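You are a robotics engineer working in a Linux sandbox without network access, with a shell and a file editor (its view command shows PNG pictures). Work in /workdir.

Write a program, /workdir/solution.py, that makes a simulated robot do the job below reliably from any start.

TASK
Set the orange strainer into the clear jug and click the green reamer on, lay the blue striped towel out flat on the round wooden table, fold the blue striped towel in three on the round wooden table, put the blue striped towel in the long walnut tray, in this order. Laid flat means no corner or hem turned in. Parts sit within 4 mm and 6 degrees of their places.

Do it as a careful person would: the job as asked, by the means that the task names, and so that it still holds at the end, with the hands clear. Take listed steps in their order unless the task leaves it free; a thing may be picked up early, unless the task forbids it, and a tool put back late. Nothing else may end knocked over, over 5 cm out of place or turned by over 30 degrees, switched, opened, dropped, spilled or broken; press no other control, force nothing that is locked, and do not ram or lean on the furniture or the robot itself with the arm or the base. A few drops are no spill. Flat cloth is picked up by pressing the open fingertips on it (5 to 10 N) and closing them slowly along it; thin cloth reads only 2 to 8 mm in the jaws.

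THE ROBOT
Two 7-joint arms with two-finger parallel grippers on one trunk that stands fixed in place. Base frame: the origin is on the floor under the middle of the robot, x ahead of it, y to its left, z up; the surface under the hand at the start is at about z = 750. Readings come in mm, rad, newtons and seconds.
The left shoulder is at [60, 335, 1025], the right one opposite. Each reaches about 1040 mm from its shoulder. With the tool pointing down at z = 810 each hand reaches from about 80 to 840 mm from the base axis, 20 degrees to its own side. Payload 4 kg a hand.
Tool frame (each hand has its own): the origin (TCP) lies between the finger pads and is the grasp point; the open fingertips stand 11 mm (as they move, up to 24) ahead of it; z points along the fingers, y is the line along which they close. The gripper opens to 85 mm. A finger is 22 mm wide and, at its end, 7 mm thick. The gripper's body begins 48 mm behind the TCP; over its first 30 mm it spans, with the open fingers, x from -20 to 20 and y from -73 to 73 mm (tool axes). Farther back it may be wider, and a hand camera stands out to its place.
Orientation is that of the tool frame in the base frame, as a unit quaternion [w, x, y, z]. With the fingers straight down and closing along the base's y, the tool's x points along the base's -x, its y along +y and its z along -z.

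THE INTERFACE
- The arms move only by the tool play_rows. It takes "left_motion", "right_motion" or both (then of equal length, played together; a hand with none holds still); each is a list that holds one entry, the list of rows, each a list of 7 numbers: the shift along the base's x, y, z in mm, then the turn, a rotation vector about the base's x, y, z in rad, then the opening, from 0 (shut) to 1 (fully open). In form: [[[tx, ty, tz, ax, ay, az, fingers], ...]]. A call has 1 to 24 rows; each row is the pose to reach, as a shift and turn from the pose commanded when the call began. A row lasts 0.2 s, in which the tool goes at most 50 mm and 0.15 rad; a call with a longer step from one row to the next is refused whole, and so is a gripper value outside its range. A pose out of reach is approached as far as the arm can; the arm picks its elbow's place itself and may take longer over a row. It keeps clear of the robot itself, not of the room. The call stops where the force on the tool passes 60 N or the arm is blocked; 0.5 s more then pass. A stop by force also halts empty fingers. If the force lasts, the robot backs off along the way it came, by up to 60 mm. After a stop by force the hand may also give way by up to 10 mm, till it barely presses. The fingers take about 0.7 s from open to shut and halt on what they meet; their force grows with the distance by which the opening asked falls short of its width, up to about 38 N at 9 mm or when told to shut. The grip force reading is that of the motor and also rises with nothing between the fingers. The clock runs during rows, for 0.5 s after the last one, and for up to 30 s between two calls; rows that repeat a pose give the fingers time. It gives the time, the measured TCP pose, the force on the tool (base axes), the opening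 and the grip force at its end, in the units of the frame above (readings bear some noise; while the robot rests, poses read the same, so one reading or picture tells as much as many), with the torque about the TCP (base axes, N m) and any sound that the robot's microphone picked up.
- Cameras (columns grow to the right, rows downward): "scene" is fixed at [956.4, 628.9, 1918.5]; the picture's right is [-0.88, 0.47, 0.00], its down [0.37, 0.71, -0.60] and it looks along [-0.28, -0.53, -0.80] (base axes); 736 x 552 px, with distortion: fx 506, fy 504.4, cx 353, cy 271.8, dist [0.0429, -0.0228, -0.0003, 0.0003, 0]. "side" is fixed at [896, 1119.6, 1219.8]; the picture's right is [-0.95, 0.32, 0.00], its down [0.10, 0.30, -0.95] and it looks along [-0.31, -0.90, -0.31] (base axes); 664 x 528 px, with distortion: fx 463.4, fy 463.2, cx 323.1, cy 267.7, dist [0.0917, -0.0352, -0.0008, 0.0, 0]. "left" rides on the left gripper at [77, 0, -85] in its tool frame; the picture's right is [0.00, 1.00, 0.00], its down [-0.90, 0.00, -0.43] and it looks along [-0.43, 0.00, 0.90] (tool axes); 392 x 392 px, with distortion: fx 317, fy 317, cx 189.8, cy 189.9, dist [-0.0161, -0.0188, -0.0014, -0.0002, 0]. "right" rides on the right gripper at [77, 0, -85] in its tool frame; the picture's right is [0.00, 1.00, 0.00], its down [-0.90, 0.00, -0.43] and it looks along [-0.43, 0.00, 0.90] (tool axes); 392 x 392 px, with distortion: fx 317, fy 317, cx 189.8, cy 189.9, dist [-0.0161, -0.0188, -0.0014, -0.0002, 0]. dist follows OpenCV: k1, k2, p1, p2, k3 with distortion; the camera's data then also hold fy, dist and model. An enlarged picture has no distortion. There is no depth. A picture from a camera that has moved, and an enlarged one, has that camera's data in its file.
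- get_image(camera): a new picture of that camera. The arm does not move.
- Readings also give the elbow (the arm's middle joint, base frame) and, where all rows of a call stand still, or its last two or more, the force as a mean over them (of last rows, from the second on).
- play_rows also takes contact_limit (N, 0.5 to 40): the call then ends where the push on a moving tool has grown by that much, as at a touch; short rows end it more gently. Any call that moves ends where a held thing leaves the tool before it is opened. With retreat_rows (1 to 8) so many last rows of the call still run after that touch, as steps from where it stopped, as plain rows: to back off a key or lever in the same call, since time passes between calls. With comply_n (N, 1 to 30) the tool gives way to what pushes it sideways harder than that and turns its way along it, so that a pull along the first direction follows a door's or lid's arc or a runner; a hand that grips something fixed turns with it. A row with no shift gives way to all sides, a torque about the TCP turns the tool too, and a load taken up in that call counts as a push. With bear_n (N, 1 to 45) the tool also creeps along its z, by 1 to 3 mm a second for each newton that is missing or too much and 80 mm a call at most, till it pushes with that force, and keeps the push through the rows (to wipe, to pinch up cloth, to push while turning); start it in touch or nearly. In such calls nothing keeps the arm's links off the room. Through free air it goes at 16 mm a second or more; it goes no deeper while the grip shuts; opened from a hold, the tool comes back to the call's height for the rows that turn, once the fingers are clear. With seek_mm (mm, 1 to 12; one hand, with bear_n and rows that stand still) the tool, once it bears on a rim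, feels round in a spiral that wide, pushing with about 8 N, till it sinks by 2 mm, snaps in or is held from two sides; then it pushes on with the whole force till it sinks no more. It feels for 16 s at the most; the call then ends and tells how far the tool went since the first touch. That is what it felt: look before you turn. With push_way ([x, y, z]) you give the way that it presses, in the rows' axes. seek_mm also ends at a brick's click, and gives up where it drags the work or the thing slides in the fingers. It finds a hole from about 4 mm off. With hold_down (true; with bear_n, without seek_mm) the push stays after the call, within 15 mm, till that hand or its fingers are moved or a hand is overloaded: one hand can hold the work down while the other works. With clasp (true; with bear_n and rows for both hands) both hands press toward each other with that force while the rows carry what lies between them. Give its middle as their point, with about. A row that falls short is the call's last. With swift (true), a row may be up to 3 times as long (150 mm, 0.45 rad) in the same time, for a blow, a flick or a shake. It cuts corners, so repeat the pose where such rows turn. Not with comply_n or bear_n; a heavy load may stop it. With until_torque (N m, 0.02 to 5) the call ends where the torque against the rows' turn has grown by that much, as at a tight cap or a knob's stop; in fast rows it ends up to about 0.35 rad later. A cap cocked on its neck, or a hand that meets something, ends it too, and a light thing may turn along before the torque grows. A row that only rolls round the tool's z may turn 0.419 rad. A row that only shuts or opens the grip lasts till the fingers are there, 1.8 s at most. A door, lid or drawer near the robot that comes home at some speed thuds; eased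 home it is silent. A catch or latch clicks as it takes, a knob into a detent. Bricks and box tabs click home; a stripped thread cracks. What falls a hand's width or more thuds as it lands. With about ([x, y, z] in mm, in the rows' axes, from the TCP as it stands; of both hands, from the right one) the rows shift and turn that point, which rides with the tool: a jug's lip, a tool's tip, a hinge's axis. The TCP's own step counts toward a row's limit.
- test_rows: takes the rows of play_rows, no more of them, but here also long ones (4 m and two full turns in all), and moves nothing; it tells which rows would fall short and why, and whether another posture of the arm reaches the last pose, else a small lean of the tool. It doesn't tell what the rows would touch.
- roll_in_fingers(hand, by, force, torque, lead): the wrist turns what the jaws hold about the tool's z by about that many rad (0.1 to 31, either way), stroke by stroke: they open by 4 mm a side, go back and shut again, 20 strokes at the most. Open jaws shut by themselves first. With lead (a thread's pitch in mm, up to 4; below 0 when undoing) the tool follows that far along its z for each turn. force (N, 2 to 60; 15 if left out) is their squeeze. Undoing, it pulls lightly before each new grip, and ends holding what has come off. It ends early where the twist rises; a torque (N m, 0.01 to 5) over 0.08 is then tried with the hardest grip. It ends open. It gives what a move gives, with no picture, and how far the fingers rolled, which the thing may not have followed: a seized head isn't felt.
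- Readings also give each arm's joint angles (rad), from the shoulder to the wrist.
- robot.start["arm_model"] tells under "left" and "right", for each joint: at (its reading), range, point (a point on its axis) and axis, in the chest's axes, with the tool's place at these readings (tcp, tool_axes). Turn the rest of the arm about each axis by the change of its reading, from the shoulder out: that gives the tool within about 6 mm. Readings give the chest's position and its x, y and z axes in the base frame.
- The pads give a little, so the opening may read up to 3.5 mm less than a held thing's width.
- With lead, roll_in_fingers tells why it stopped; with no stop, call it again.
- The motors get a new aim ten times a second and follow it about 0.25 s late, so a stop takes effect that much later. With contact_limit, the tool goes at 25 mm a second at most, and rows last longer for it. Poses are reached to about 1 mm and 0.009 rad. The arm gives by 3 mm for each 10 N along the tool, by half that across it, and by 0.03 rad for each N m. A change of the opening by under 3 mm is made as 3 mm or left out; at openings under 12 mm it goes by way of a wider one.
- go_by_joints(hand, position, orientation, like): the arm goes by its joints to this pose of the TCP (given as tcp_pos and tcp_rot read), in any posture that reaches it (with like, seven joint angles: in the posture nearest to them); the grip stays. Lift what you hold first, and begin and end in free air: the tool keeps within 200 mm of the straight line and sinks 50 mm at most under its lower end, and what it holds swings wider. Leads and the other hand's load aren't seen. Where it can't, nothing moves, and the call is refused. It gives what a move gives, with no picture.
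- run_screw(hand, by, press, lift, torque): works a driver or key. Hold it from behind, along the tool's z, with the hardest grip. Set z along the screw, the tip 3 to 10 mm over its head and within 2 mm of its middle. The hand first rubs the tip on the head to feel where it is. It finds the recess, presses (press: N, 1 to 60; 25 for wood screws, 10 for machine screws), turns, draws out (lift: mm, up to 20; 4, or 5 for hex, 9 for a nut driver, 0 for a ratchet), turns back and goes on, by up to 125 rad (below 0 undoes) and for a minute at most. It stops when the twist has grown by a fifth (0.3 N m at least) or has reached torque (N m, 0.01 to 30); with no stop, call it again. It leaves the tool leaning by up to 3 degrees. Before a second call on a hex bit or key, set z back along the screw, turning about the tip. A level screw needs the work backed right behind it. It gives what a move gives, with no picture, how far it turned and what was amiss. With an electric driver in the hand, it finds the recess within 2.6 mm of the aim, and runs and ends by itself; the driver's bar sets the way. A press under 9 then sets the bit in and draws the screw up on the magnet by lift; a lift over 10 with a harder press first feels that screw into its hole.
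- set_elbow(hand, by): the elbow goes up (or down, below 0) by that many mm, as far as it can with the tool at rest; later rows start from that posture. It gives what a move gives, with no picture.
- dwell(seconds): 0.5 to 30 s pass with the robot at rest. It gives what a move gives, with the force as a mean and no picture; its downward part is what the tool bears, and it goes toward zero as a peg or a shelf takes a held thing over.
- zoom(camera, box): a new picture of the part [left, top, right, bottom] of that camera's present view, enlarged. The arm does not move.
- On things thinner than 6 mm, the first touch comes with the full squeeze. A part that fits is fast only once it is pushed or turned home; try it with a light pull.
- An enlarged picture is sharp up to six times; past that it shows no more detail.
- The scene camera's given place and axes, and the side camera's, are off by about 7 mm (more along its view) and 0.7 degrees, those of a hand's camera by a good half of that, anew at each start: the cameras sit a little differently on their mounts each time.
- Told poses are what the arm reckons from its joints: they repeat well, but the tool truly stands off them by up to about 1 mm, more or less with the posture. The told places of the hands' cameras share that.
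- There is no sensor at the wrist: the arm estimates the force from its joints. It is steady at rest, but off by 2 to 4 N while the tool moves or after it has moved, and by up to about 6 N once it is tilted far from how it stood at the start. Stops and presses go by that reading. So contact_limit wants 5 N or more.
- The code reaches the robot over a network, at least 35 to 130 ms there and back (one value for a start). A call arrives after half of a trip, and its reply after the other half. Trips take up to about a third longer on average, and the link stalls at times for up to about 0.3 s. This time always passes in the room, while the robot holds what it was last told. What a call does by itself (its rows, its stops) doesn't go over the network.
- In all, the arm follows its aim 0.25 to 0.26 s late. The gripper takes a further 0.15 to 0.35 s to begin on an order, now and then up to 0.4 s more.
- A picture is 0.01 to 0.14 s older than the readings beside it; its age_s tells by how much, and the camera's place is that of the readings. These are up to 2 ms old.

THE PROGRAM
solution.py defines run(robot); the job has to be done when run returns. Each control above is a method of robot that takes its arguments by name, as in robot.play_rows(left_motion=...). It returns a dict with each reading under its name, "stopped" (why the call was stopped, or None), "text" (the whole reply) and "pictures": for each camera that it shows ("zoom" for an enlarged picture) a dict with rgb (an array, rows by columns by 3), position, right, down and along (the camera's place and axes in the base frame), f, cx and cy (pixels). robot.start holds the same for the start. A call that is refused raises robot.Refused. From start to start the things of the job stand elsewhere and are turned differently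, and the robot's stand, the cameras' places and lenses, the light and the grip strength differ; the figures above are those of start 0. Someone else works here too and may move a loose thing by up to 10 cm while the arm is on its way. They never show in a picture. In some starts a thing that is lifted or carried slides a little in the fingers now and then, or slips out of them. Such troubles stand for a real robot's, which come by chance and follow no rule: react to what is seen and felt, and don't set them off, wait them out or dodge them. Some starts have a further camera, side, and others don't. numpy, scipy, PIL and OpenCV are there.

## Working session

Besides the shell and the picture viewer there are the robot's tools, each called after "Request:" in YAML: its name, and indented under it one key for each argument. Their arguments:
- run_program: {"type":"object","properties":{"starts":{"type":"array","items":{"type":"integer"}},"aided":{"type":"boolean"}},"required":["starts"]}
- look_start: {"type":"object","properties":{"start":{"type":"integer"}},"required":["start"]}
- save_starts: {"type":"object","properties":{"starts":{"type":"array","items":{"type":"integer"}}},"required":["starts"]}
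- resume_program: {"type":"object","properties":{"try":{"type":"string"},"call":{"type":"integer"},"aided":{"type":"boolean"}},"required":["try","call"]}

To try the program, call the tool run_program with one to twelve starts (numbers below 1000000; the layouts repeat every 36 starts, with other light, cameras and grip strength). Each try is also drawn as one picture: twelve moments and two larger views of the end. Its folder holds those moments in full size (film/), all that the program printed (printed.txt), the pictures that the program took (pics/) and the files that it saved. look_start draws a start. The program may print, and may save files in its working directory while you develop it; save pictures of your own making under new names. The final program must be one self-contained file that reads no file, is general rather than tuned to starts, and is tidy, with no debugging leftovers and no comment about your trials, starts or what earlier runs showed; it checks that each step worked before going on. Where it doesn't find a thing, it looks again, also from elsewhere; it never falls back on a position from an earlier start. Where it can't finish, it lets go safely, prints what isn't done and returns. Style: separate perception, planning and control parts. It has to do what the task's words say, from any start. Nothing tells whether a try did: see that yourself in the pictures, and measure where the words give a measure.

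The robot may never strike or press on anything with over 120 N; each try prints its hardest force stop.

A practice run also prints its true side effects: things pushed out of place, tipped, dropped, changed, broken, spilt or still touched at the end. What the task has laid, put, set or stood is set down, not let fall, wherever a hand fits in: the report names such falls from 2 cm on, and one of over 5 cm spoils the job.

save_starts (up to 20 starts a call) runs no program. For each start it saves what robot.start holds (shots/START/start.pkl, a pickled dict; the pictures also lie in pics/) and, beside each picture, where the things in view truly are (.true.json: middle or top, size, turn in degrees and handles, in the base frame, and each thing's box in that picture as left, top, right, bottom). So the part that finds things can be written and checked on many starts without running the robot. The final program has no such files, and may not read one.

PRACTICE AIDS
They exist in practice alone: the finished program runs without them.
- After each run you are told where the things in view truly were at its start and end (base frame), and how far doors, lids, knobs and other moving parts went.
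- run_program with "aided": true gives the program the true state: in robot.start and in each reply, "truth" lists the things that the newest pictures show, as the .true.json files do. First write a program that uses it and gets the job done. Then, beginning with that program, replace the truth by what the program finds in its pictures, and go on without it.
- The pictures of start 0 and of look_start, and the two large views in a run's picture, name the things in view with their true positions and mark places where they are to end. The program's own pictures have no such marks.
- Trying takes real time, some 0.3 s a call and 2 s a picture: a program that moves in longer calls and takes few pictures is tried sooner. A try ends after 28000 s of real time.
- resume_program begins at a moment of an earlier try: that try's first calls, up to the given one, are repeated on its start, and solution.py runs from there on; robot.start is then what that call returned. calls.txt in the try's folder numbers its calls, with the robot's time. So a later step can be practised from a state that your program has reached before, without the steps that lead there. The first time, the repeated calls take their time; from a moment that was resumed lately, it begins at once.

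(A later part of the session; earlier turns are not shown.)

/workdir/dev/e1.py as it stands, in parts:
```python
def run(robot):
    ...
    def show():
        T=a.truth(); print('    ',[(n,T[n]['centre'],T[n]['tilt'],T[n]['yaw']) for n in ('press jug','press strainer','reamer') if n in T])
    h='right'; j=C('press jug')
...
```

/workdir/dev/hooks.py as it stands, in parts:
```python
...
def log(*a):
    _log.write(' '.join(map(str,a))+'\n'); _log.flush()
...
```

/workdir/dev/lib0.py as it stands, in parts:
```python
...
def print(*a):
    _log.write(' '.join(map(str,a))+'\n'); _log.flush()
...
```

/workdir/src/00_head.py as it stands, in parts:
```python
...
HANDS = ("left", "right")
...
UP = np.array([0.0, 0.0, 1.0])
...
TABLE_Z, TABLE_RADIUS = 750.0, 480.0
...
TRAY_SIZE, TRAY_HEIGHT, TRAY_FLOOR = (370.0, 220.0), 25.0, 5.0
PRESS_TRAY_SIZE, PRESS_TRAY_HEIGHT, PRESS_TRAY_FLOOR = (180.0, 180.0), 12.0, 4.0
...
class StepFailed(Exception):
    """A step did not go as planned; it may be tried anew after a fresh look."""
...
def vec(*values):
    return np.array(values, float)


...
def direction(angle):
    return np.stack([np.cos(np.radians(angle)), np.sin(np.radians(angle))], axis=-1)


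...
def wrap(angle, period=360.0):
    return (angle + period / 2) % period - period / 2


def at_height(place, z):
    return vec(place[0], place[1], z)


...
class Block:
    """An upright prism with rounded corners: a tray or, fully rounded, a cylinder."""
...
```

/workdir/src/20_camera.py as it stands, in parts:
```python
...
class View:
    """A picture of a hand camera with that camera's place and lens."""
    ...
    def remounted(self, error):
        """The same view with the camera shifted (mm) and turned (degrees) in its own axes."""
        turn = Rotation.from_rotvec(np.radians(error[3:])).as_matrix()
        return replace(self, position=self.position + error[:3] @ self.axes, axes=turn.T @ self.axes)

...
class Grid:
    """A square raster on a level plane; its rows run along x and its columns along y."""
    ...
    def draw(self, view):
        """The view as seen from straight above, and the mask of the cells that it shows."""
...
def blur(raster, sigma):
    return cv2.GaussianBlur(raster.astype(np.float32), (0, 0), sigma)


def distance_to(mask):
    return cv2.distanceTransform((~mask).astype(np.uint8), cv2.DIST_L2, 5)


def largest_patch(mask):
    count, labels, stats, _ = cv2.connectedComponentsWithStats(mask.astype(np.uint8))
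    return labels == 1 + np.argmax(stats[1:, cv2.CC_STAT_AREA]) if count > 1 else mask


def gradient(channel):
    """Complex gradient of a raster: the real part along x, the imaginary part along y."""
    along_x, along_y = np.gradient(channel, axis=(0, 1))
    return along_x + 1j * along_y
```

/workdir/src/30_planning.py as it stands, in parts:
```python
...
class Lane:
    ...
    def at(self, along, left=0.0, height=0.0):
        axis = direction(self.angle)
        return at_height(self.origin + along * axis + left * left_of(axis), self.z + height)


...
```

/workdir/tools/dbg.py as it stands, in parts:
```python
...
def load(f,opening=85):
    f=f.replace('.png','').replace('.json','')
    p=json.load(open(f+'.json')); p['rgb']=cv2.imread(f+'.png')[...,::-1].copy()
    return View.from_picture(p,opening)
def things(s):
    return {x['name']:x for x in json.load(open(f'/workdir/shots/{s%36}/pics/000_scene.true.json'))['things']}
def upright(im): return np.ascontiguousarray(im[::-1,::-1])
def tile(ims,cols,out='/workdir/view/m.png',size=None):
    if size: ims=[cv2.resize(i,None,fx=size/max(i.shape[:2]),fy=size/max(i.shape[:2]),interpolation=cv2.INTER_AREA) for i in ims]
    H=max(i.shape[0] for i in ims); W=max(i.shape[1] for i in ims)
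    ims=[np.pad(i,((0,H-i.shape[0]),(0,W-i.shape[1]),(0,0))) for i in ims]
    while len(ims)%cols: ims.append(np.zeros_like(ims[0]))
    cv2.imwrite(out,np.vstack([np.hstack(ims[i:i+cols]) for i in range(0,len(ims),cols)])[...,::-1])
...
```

View /workdir/view/m.png

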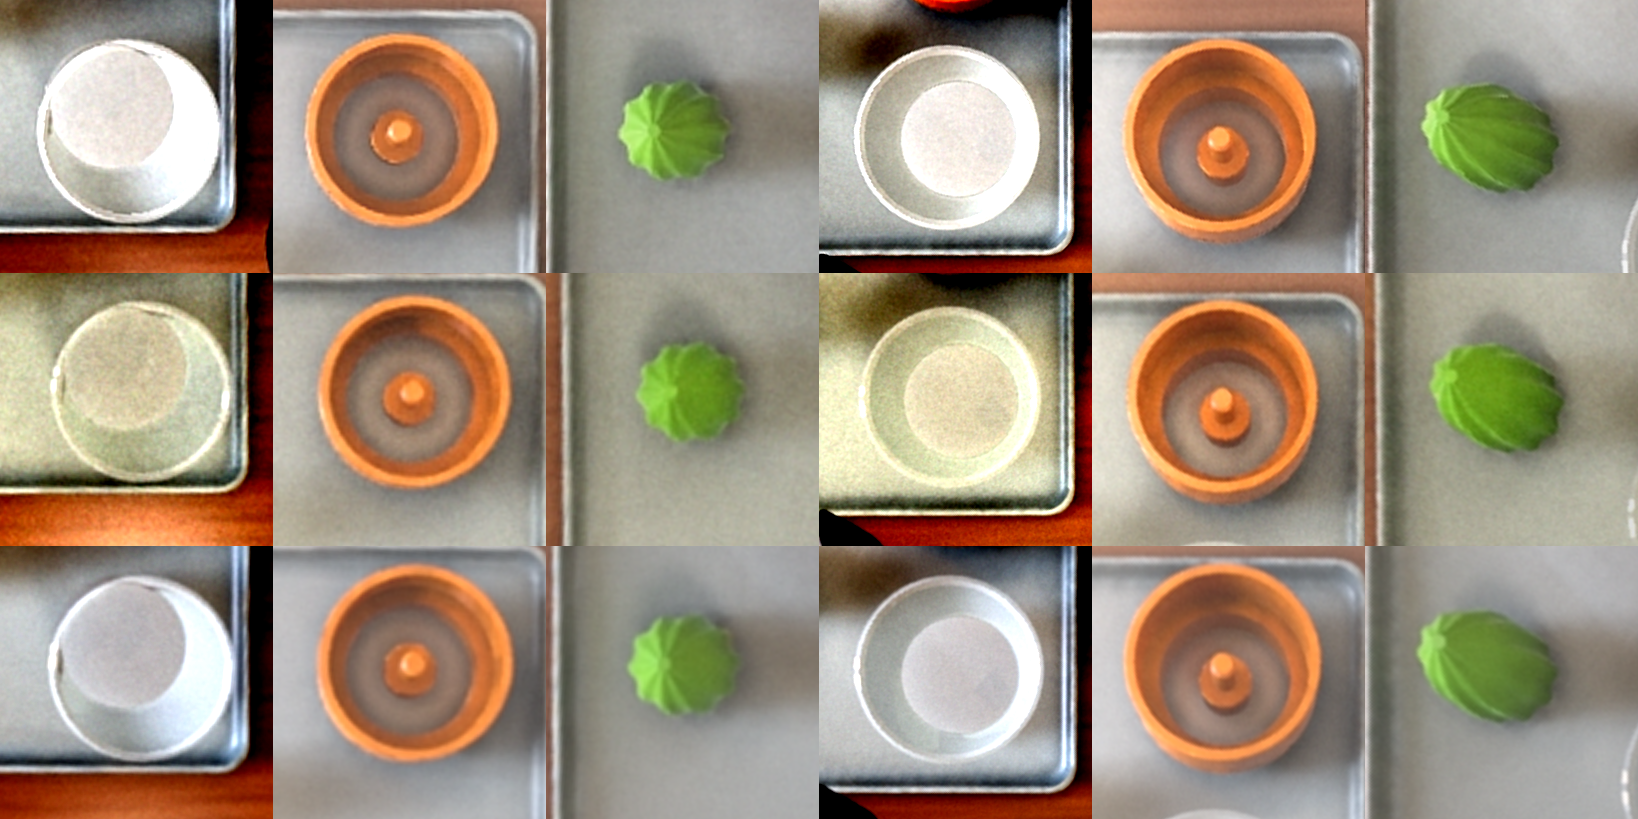

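```bash
cd /workdir && cat > src/21_things.py <<'E'
# ---------------------------------------------------------------- the rigid things

def log_colours(image):
    return np.moveaxis(np.log(image.clip(0) + 20), -1, 0)


def greenness(image):
    red, green, blue = np.moveaxis(image.clip(0), -1, 0)
    return (green - np.maximum(red, blue)) / (green + 20)


def redness(image):
    red, _, blue = np.moveaxis(image.clip(0), -1, 0)
    return (red - blue) / (red + blue + 20)


def edge_field(channels, shown, sigma, faint):
    """Edges as complex numbers: their angle is twice the normal's, their size is a half at the slope `faint`."""
    field = np.mean([gradient(blur(channel, sigma)) ** 2 for channel in channels], axis=0)
    slope = np.sqrt(np.abs(field)) + 1e-9
    return field / (slope * (slope + faint)) * (distance_to(~shown) > 2 * sigma)


def match_outline(field, cell, points, normals):
    """For each cell, how well an outline round it lies on edges (1 at best)."""
    reach = int(np.abs(points).max() / cell) + 2
    cells, template = reach - points / cell, np.zeros((2 * reach + 1,) * 2, complex)
    weights = np.exp(-2j * np.radians(normals)) / len(points)
    for corner in ((0, 0), (0, 1), (1, 0), (1, 1)):
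        nearby = np.floor(cells).astype(int) + corner
        np.add.at(template, tuple(nearby.T), weights * np.prod(1 - np.abs(cells - nearby), axis=1))
    return fftconvolve(field, template, mode="same").real


def peak(grid, scores):
    """Place and value of the highest score."""
    index = np.unravel_index(np.argmax(scores), scores.shape)
    around = np.array(index) + np.mgrid[-1:1.01:0.1, -1:1.01:0.1].reshape(2, -1).T
    return grid.place(around[np.argmax(map_coordinates(scores, around.T, mode="nearest"))]), scores[index]


def circle(radius):
    normals = np.arange(0, 360, min(2.0, 60 / radius))
    return radius * direction(normals), normals


def rectangle_sides(size, angle):
    points, normals = [], []
    for quarter in range(4):
        normal, depth, width = angle + 90 * quarter, size[quarter % 2] / 2, size[1 - quarter % 2] / 2
        along = np.arange(15 - width, width - 15, 1.5)[:, None]
        points.append(depth * direction(normal) + along * direction(normal + 90))
        normals.append(np.full(len(along), normal))
    return np.vstack(points), np.concatenate(normals)


def merged_edges(grid, views):
    """The mean edge field of several views."""
    drawn = [grid.draw(view) for view in views]
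    total = sum(edge_field(log_colours(image), shown, 1.0, 0.015 * grid.cell) for image, shown in drawn)
    return total / np.maximum(sum(shown for _, shown in drawn), 1)


def find_table(views, around):
    """The middle of the round table, of whose edge the views must show a good part."""
    grid = Grid(around, 1000.0, 4.0, TABLE_Z)
    place, score = peak(grid, match_outline(merged_edges(grid, views), grid.cell, *circle(TABLE_RADIUS)))
    if score < 0.08:
        raise StepFailed("the table is not in view")
    return place


def find_tray(views, around, reach, size, height):
    """A tray of known size within `reach` of a place."""
    grid = Grid(around, reach + size[0] / 2, 3.0, TABLE_Z + height)
    field, rim = merged_edges(grid, views), np.array(size) - 4
    period = 90 if size[0] == size[1] else 180

    def best_of(angles):
        found = [(*peak(grid, match_outline(field, grid.cell, *rectangle_sides(rim, a))), a) for a in angles]
        return max(found, key=lambda one: one[1])

    rough = best_of(np.arange(0, period, 4.0))[2]
    place, score, angle = best_of(rough + np.arange(-3, 3.1, 0.75))
    if score < 0.25:
        raise StepFailed("a tray is not in view")
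    return Block(place, size, wrap(angle, period), grid.z)


@dataclass
class Part:
    """An upright round part of the press: its radius at heights over its foot, the last at its top."""
    name: str
    profile: tuple

    @property
    def radius(self):
        return max(radius for radius, _ in self.profile)

    @property
    def height(self):
        return self.profile[-1][1]

    def silhouette(self, foot, eye, z):
        """Its outline, about its axis, as an eye sees it on the level plane at height z."""
        normals = np.arange(0, 360, 3.0)
        radii, heights = np.array(self.profile).T
        scale = (eye[2] - z) / (eye[2] - foot[2] - heights)
        middles = (scale[:, None] - 1) * (foot[:2] - eye[:2])
        rings = middles[:, None] + (scale * radii)[:, None, None] * direction(normals)
        outermost = np.sum(rings * direction(normals), axis=-1).argmax(axis=0)
        return rings[outermost, np.arange(len(normals))], normals


JUG = Part("jug", ((30.0, 0.0), (30.0, 60.0)))
STRAINER = Part("strainer", ((27.0, 0.0), (31.5, 11.0), (31.5, 26.0)))
REAMER = Part("reamer", ((16.5, 0.0), (16.0, 12.0), (13.5, 24.0), (9.5, 34.0), (3.0, 44.0)))
JUG_INNER_RADIUS, JUG_BOTTOM = 27.5, 3.0


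def find_strainer(view, around, reach):
    """Where an orange strainer stands whose foot is at the height of `around`, and how well it matches."""
    for cell, half in ((1.0, reach), (0.5, 8.0)):
        grid = Grid(around, half + 50, cell, around[2] + STRAINER.height)
        image, shown = grid.draw(view)
        tone = redness(image)
        field = edge_field([tone], shown, 0.8 / cell, 0.06 * cell)
        scores = match_outline(field, cell, *STRAINER.silhouette(around, view.position, grid.z))
        inside = match_outline(tone * shown, cell, circle(STRAINER.radius - 4)[0], np.zeros(1))
        place, score = peak(grid, scores * np.clip((inside - 0.3) / 0.15, 0, 1))
        around = at_height(place, around[2])
    return around, score


def find_reamer(view, around, reach):
    """Where a green reamer stands whose foot is at the height of `around`, and how well it matches."""
    for cell, half in ((1.0, reach), (0.5, 8.0)):
        grid = Grid(around, half + 50, cell, around[2] + 15)
        image, shown = grid.draw(view)
        green = np.clip(blur(greenness(image), 0.5 / cell) / 0.15 - 0.3, 0, 1) * shown
        points, _ = REAMER.silhouette(around, view.position, grid.z)
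        reach_in_cells = int(np.abs(points).max() / cell) + 12
        body = np.zeros((2 * reach_in_cells + 1,) * 2, np.uint8)
        cv2.fillConvexPoly(body, np.round(16 * (reach_in_cells - points[:, ::-1] / cell)).astype(np.int32), 1, shift=4)
        template = blur(body, 2.0 / cell)
        place, score = peak(grid, fftconvolve(green, template / template.sum(), mode="same"))
        around = at_height(place, around[2])
    return around, score


def find_jug(view, around, reach):
    """Where a clear jug stands whose foot is at the height of `around`, and how well it matches."""
    for cell, half in ((1.0, reach), (0.5, 8.0)):
        scores = 0
        for height, radii in ((JUG.height, (JUG.radius, JUG_INNER_RADIUS)), (JUG_BOTTOM, (JUG_INNER_RADIUS,))):
            grid = Grid(around, half + 50, cell, around[2] + height)
            image, shown = grid.draw(view)
            coloured = (blur(redness(image), 1 / cell) > 0.5) | (blur(greenness(image), 1 / cell) > 0.15)
            clear = shown & (distance_to(coloured) * cell > 2)
            field = edge_field([log_colours(image).mean(axis=0)], clear, 0.7 / cell, 0.012 * cell)
            scores = scores + sum(match_outline(field, cell, *circle(radius)) for radius in radii) / 3
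        place, score = peak(grid, scores)
        around = at_height(place, around[2])
    return around, score


def fit_mount(sightings):
    """The camera's error of mounting (see View.remounted) that makes all sightings of each thing agree.

    `sightings` holds for each thing a list of views, each with the point at which it shows the thing.
    """
    def misfits(error):
        rows = [error / vec(4, 4, 4, 0.4, 0.4, 0.4) * 0.3]
        for seen in sightings:
            places = []
            for view, point in seen:
                moved = view.remounted(error)
                ray = view.axes @ (point - view.position) @ moved.axes
                places.append((moved.position + ray * (point[2] - moved.position[2]) / ray[2])[:2])
            rows.append((places - np.mean(places, axis=0)).ravel())
        return np.concatenate(rows)

    fit = least_squares(misfits, np.zeros(6))
    return fit.x, np.abs(fit.fun[6:]).max()


E
cat > /tmp/a.py <<'E'
exec(open('/workdir/tools/dbg.py').read())
import time
for s in (0,1,2,3,7,12,13,24):
    T=things(s); C=np.array(T['round wooden table']['top'][:2])
    vs=[load(f) for f in sorted(glob.glob(f'/workdir/runs/022_start{s}/pics/*right.png'))[1:4]]
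    t0=time.time()
    c=find_table(vs,vec(750,-200)); a=find_tray(vs,c,400,TRAY_SIZE,25); b=find_tray(vs,c,400,PRESS_TRAY_SIZE,12)
    print(s,c-C,a.centre-C-[-112,-275],a.angle,b.centre-C-[-177,280],b.angle,'%.1fs'%(time.time()-t0))
for s in (1,2,7,12,13,24):
  for h,sl in (('right',slice(1,5)),('left',slice(1,5))):
    T=things(s); vs=[load(f) for f in sorted(glob.glob(f'/workdir/runs/019_start{s}/pics/*{h}.png'))[sl]]
    P=at_height(T['press tray']['centre'],754)
    F=(('press strainer',find_strainer,26),('reamer',find_reamer,15),('press jug',find_jug,60))
    t0=time.time()
    S=[[(v,f(v,P,130)[0]+UP*z) for v in vs[:3]] for n,f,z in F[:2]]
    e,res=fit_mount(S); print(s,h,'err',e,'res %.2f'%res,'%.1fs'%(time.time()-t0))
    for n,f,z in F:
        o=[f(v.remounted(e),P,130) for v in vs]
        print('   ',n.ljust(15),*['%s %.2f'%((p-T[n]['centre'])[:2],sc) for p,sc in o])
E
python3 /tmp/a.py
```

```text
0 [-30.6  11.8] [ 8.2 -0.3] 0.0 [ 0.8 -2.5] -1.25 1.5s
1 [-7.4 32.6] [16.1  3.4] 0.0 [2.7 4.2] 0.75 1.5s
2 [-10.2  28.6] [ 6.4 -3.3] 0.0 [7.4 0.2] 0.0 1.3s
3 [-18.6  19.4] [8.2 0.7] 0.0 [5.  1.8] -0.75 1.3s
7 [-3.8 30.2] [10.1 -4.4] 0.0 [ 3.9 -1.5] -2.75 1.5s
12 [-1.8 26.2] [ 8.5 -4.8] 0.0 [10.1 -7. ] 0.0 1.5s
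13 [-26.6   7. ] [ 3.5 -5.7] 0.0 [-1.2 -1.3] -0.75 1.5s
24 [-23.    5.8] [ 5. -9.] 0.0 [ 8.4 -8.2] 1.0 1.4s
1 right err [ 1.3  1.2 -0.  -0.1  0.2 -0. ] res 0.10 0.2s
    press strainer  [ 0.4 -0.5] 0.63 [ 0.5 -0.5] 0.74 [ 0.5 -0.3] 0.70 [ 0.6 -0.2] 0.70
    reamer          [0.1 2.9] 0.86 [0.1 2.9] 0.87 [0.  2.8] 0.87 [0.5 3.1] 0.90
    press jug       [-0.1  1.3] 0.69 [-0.1  1.2] 0.70 [-0.2  1.2] 0.67 [0.  1.2] 0.70
1 left err [ 3.4 -1.8 -1.  -0.1 -0.3 -0. ] res 0.21 0.2s
    press strainer  [-0.2 -0.4] 0.63 [-0.1 -0.2] 0.69 [-0.2 -0.1] 0.70 [-0.5  0.7] 0.70
    reamer          [-0.2  2.1] 0.89 [-0.2  2. ] 0.91 [-0.3  1.9] 0.90 [0.9 1.9] 0.91
    press jug       [0.1 0.9] 0.68 [0. 1.] 0.65 [0.5 0.9] 0.62 [0.1 1. ] 0.58
2 right err [ 0.   5.  -0.6 -0.1  0.  -0. ] res 0.14 0.2s
    press strainer  [ 0.2 -0.5] 0.59 [ 0.1 -0.6] 0.70 [ 0.2 -0.3] 0.69 [ 0.5 -0.3] 0.69
    reamer          [0.4 2.8] 0.89 [0.6 2.8] 0.91 [0.4 2.7] 0.91 [1.2 3. ] 0.93
    press jug       [-0.2  1.9] 0.61 [-0.3  1.5] 0.66 [-0.2  1.5] 0.60 [-0.1  1.7] 0.62
2 left err [ 3.9  3.  -0.5 -0.3  0.1 -0. ] res 0.11 0.2s
    press strainer  [-0.8 -0.2] 0.60 [-0.9 -0.1] 0.69 [-0.8 -0.2] 0.70 [-1.8  0.2] 0.69
    reamer          [-0.9  2.5] 0.87 [-0.8  2.3] 0.89 [-0.9  2.5] 0.89 [-0.2  1.9] 0.89
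    press jug       [-1.2  1.6] 0.62 [-1.1  1.5] 0.61 [-1.1  1.2] 0.62 [-1.8  1.1] 0.57
7 right err [-1.6  4.5  1.4 -0.3 -0.1 -0. ] res 0.24 0.2s
    press strainer  [ 0.3 -0.1] 0.66 [ 0.4 -0.2] 0.73 [ 0.5 -0.1] 0.73 [ 0.4 -0.9] 0.71
    reamer          [0.2 4.2] 0.88 [-0.2  4.3] 0.89 [-0.   4.1] 0.90 [0.5 3.1] 0.92
    press jug       [-0.5  2. ] 0.65 [-1.2  1.5] 0.62 [-0.8  1.5] 0.64 [-0.9  0.4] 0.63
7 left err [ 0.5  0.1  0.9 -0.2 -0.   0. ] res 0.08 0.2s
    press strainer  [ 0.4 -0.5] 0.69 [ 0.5 -0.6] 0.75 [ 0.5 -0.5] 0.76 [-0.1 -0.3] 0.75
    reamer          [0.2 2.2] 0.92 [0.2 2.3] 0.92 [0.1 2.3] 0.92 [0.9 1.4] 0.92
    press jug       [0.  1.1] 0.62 [-0.1  1. ] 0.63 [0.2 0.9] 0.62 [-0.6  0.8] 0.52
12 right err [ 0.7  4.1 -1.3 -0.4 -0.4 -0. ] res 0.17 0.2s
    press strainer  [-1.6 -1.8] 0.51 [ 0.2 -1.1] 0.71 [ 0.1 -0.9] 0.65 [-0.4 -1.8] 0.68
    reamer          [-0.2  1. ] 0.86 [-0.3  1.2] 0.88 [-0.2  0.7] 0.88 [-0.1 -0.3] 0.91
    press jug       [-0.1 -0.3] 0.54 [ 0.1 -0.6] 0.55 [ 0.5 -0.5] 0.53 [-0.3 -1.1] 0.48
12 left err [ 0.   7.1  3.5 -0.1 -0.4 -0. ] res 0.49 0.3s
    press strainer  [ 0.  -0.2] 0.52 [-0.2 -0.3] 0.62 [-0.5 -0.3] 0.63 [-1.4 -0.3] 0.64
    reamer          [0.2 1.8] 0.82 [-0.3  1.7] 0.86 [-0.4  1.8] 0.86 [0.1 0.5] 0.88
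    press jug       [0.8 0.7] 0.50 [0.2 0.2] 0.53 [ 0.  -0.2] 0.53 [-1.4  0.3] 0.58Traceback (most recent call last):
  File "/tmp/a.py", line 12, in <module>
    P=at_height(T['press tray']['centre'],754)
                ~^^^^^^^^^^^^^^
KeyError: 'press tray'
```

```bash
cd /workdir && cat > /tmp/a.py <<'E'
exec(open('/workdir/tools/dbg.py').read())
ims=[]
for s in (1,12,24):
    T=things(s); C=np.array(T['round wooden table']['top'][:2])
    vs=[load(f) for f in sorted(glob.glob(f'/workdir/runs/022_start{s}/pics/*right.png'))[1:4]]
    g=Grid(C,540,2,750); D=[g.draw(v) for v in vs]
    im=(sum(i*m[...,None] for i,m in D)/np.maximum(sum(m for i,m in D),1)[...,None]).clip(0,255).astype(np.uint8)
    for p in circle(480)[0][::20]: cv2.circle(im,tuple(g.index(p+C)[::-1].round().astype(int).tolist()),1,(0,255,0),-1)
    ims.append(upright(im))
for s in (1,):
    T=things(s); vs=[load(f) for f in sorted(glob.glob(f'/workdir/runs/019_start{s}/pics/*right.png'))[1:5]]
    for v in (vs[1],vs[2],vs[3]):
        v=v.remounted(vec(1.3,1.2,0,-.1,.2,0)); c=at_height(T['reamer']['centre'],754)
        g=Grid(c,35,0.13,769); im=g.draw(v)[0].clip(0,255).astype(np.uint8)
        for p in REAMER.silhouette(c,v.position,769)[0]: cv2.circle(im,tuple(g.index(p+c[:2])[::-1].round().astype(int).tolist()),1,(255,0,0),-1)
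        for z in (754,798):
            q=v.position+(at_height(c,z)-v.position)*(769-v.position[2])/(z-v.position[2]); cv2.circle(im,tuple(g.index(q)[::-1].round().astype(int).tolist()),3,(0,0,255),-1)
        ims.append(upright(im))
tile(ims,3)
E
python3 /tmp/a.py
```

```text
(no output)
```

View /workdir/view/m.png

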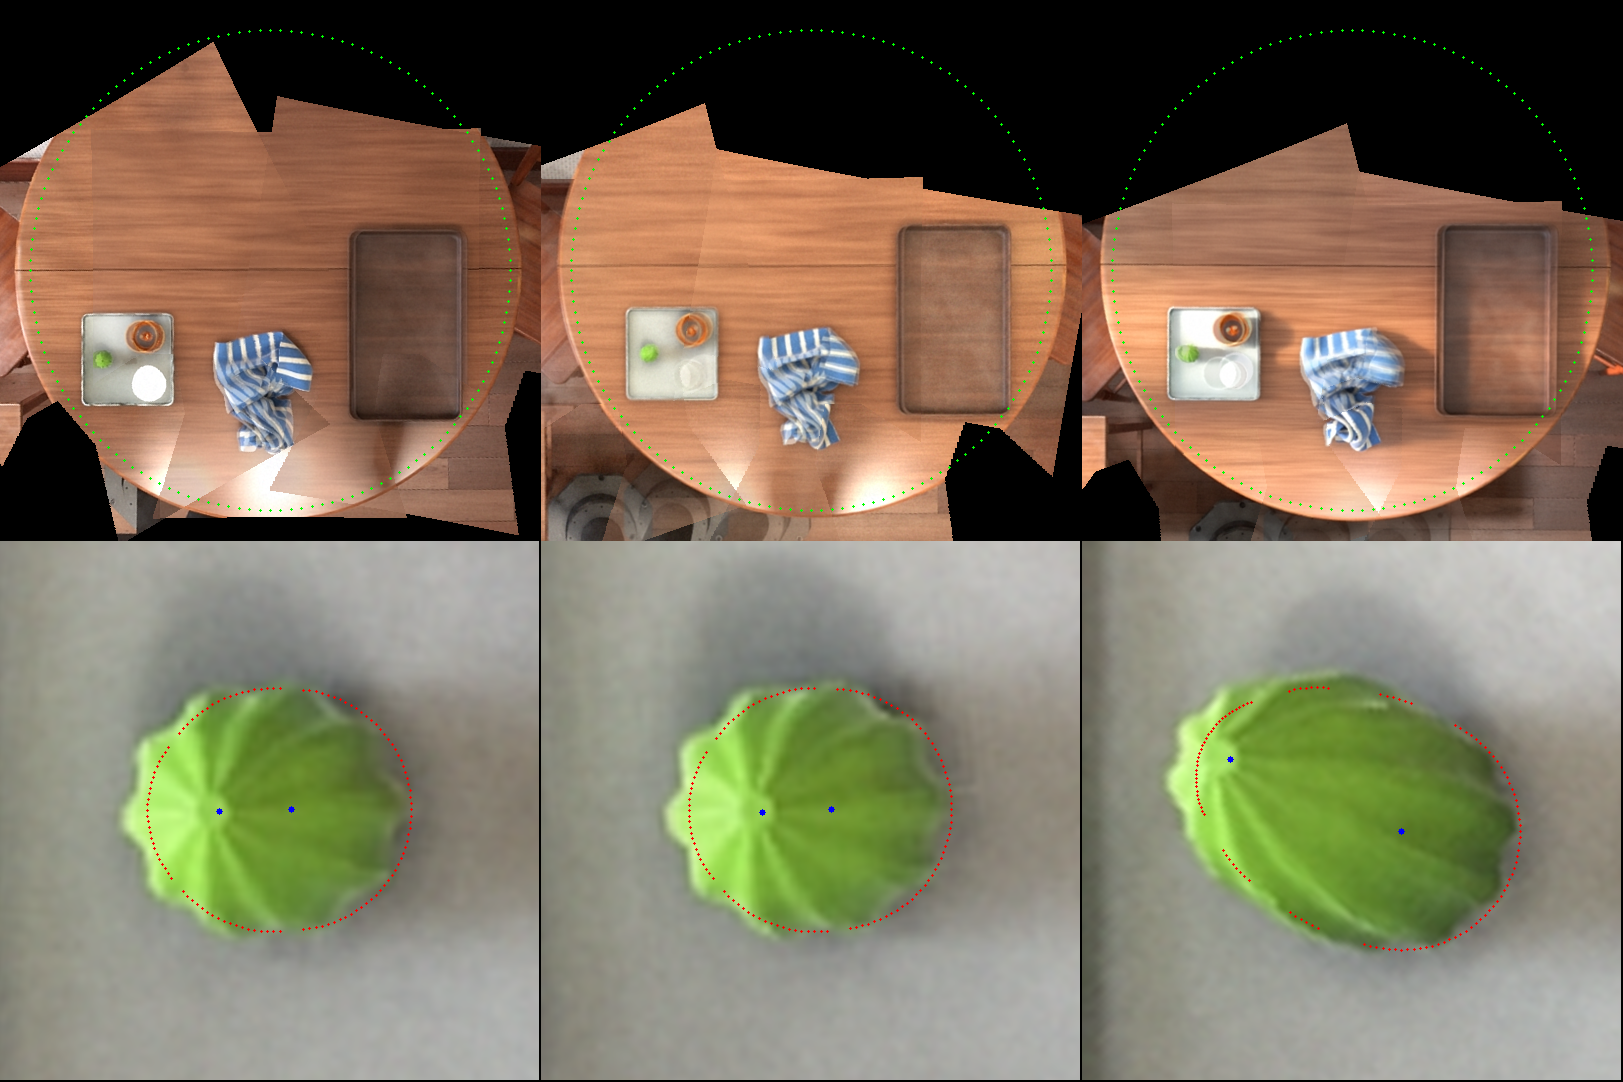

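```bash
cd /workdir && cat > /tmp/a.py <<'E'
exec(open('/workdir/tools/dbg.py').read())
for s in (0,1,2,3,7,12,13,24):
    T=things(s); C=np.array(T['round wooden table']['top'][:2])
    vs=[load(f) for f in sorted(glob.glob(f'/workdir/runs/022_start{s}/pics/*right.png'))[1:4]]
    g=Grid(C,600,3,750); F=merged_edges(g,vs)
    o=[(*peak(g,match_outline(F,3,*circle(R))),R) for R in range(490,520,2)]; p,sc,R=max(o,key=lambda t:t[1]); print(s,p-C,'%.2f'%sc,R)
data=[]
for s in (1,2,7,12,13,24):
  for h in HANDS:
    C=np.array(things(s)['round wooden table']['top'][:2])
    vs=[load(f) for f in sorted(glob.glob(f'/workdir/runs/019_start{s}/pics/*{h}.png'))[1:5]]
    P=at_height(C+[-177,280],754); st=at_height(C+[-132,240],780)
    e,res=fit_mount([[(v,find_strainer(v,P,130)[0]+UP*26) for v in vs],[(v,find_reamer(v,P,130)[0]+UP*15) for v in vs[:3]]])
    for v in vs:
        v=v.remounted(e); off=find_strainer(v,P,130)[0][:2]-st[:2]
        c=at_height(C+[-177,325]+off,754); g=Grid(c,40,0.25,769); im,_=g.draw(v)
        m=largest_patch(blur(greenness(im),2)>0.12); pts=g.place(np.argwhere(m))-c[:2]
        data.append((c,v.position,(pts@direction(np.arange(0,360,3.0)).T).max(0)))
H=[0,8,16,24,32,38,42,44]
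def f(x):
    p=Part('r',tuple(zip(x[:8],H)))
    return np.concatenate([np.sum((p.silhouette(c,eye,769)[0]+x[8:])*direction(np.arange(0,360,3.0)),-1)-sup for c,eye,sup in data]+[np.diff(x[:8],2)*0.5])
r=least_squares(f,[16,17,17,16,13,10,6,3,0,0],loss='soft_l1'); print(r.x,np.std(r.fun))
E
python3 /tmp/a.py
```

```text
0 [-3.9  1.5] 0.40 504
1 [1.5 5.4] 0.32 506
2 [6.3 2.1] 0.37 506
3 [4.8 3.3] 0.36 504
7 [13.2  0.9] 0.40 510
12 [15.  -1.2] 0.36 508
13 [ 3.  -3.6] 0.39 508
24 [ 7.5 -4.5] 0.42 508
[16.2 16.6 16.4 14.9 11.5  7.6  3.6 -0.5 -0.1  2.4] 1.4521289354942601
```

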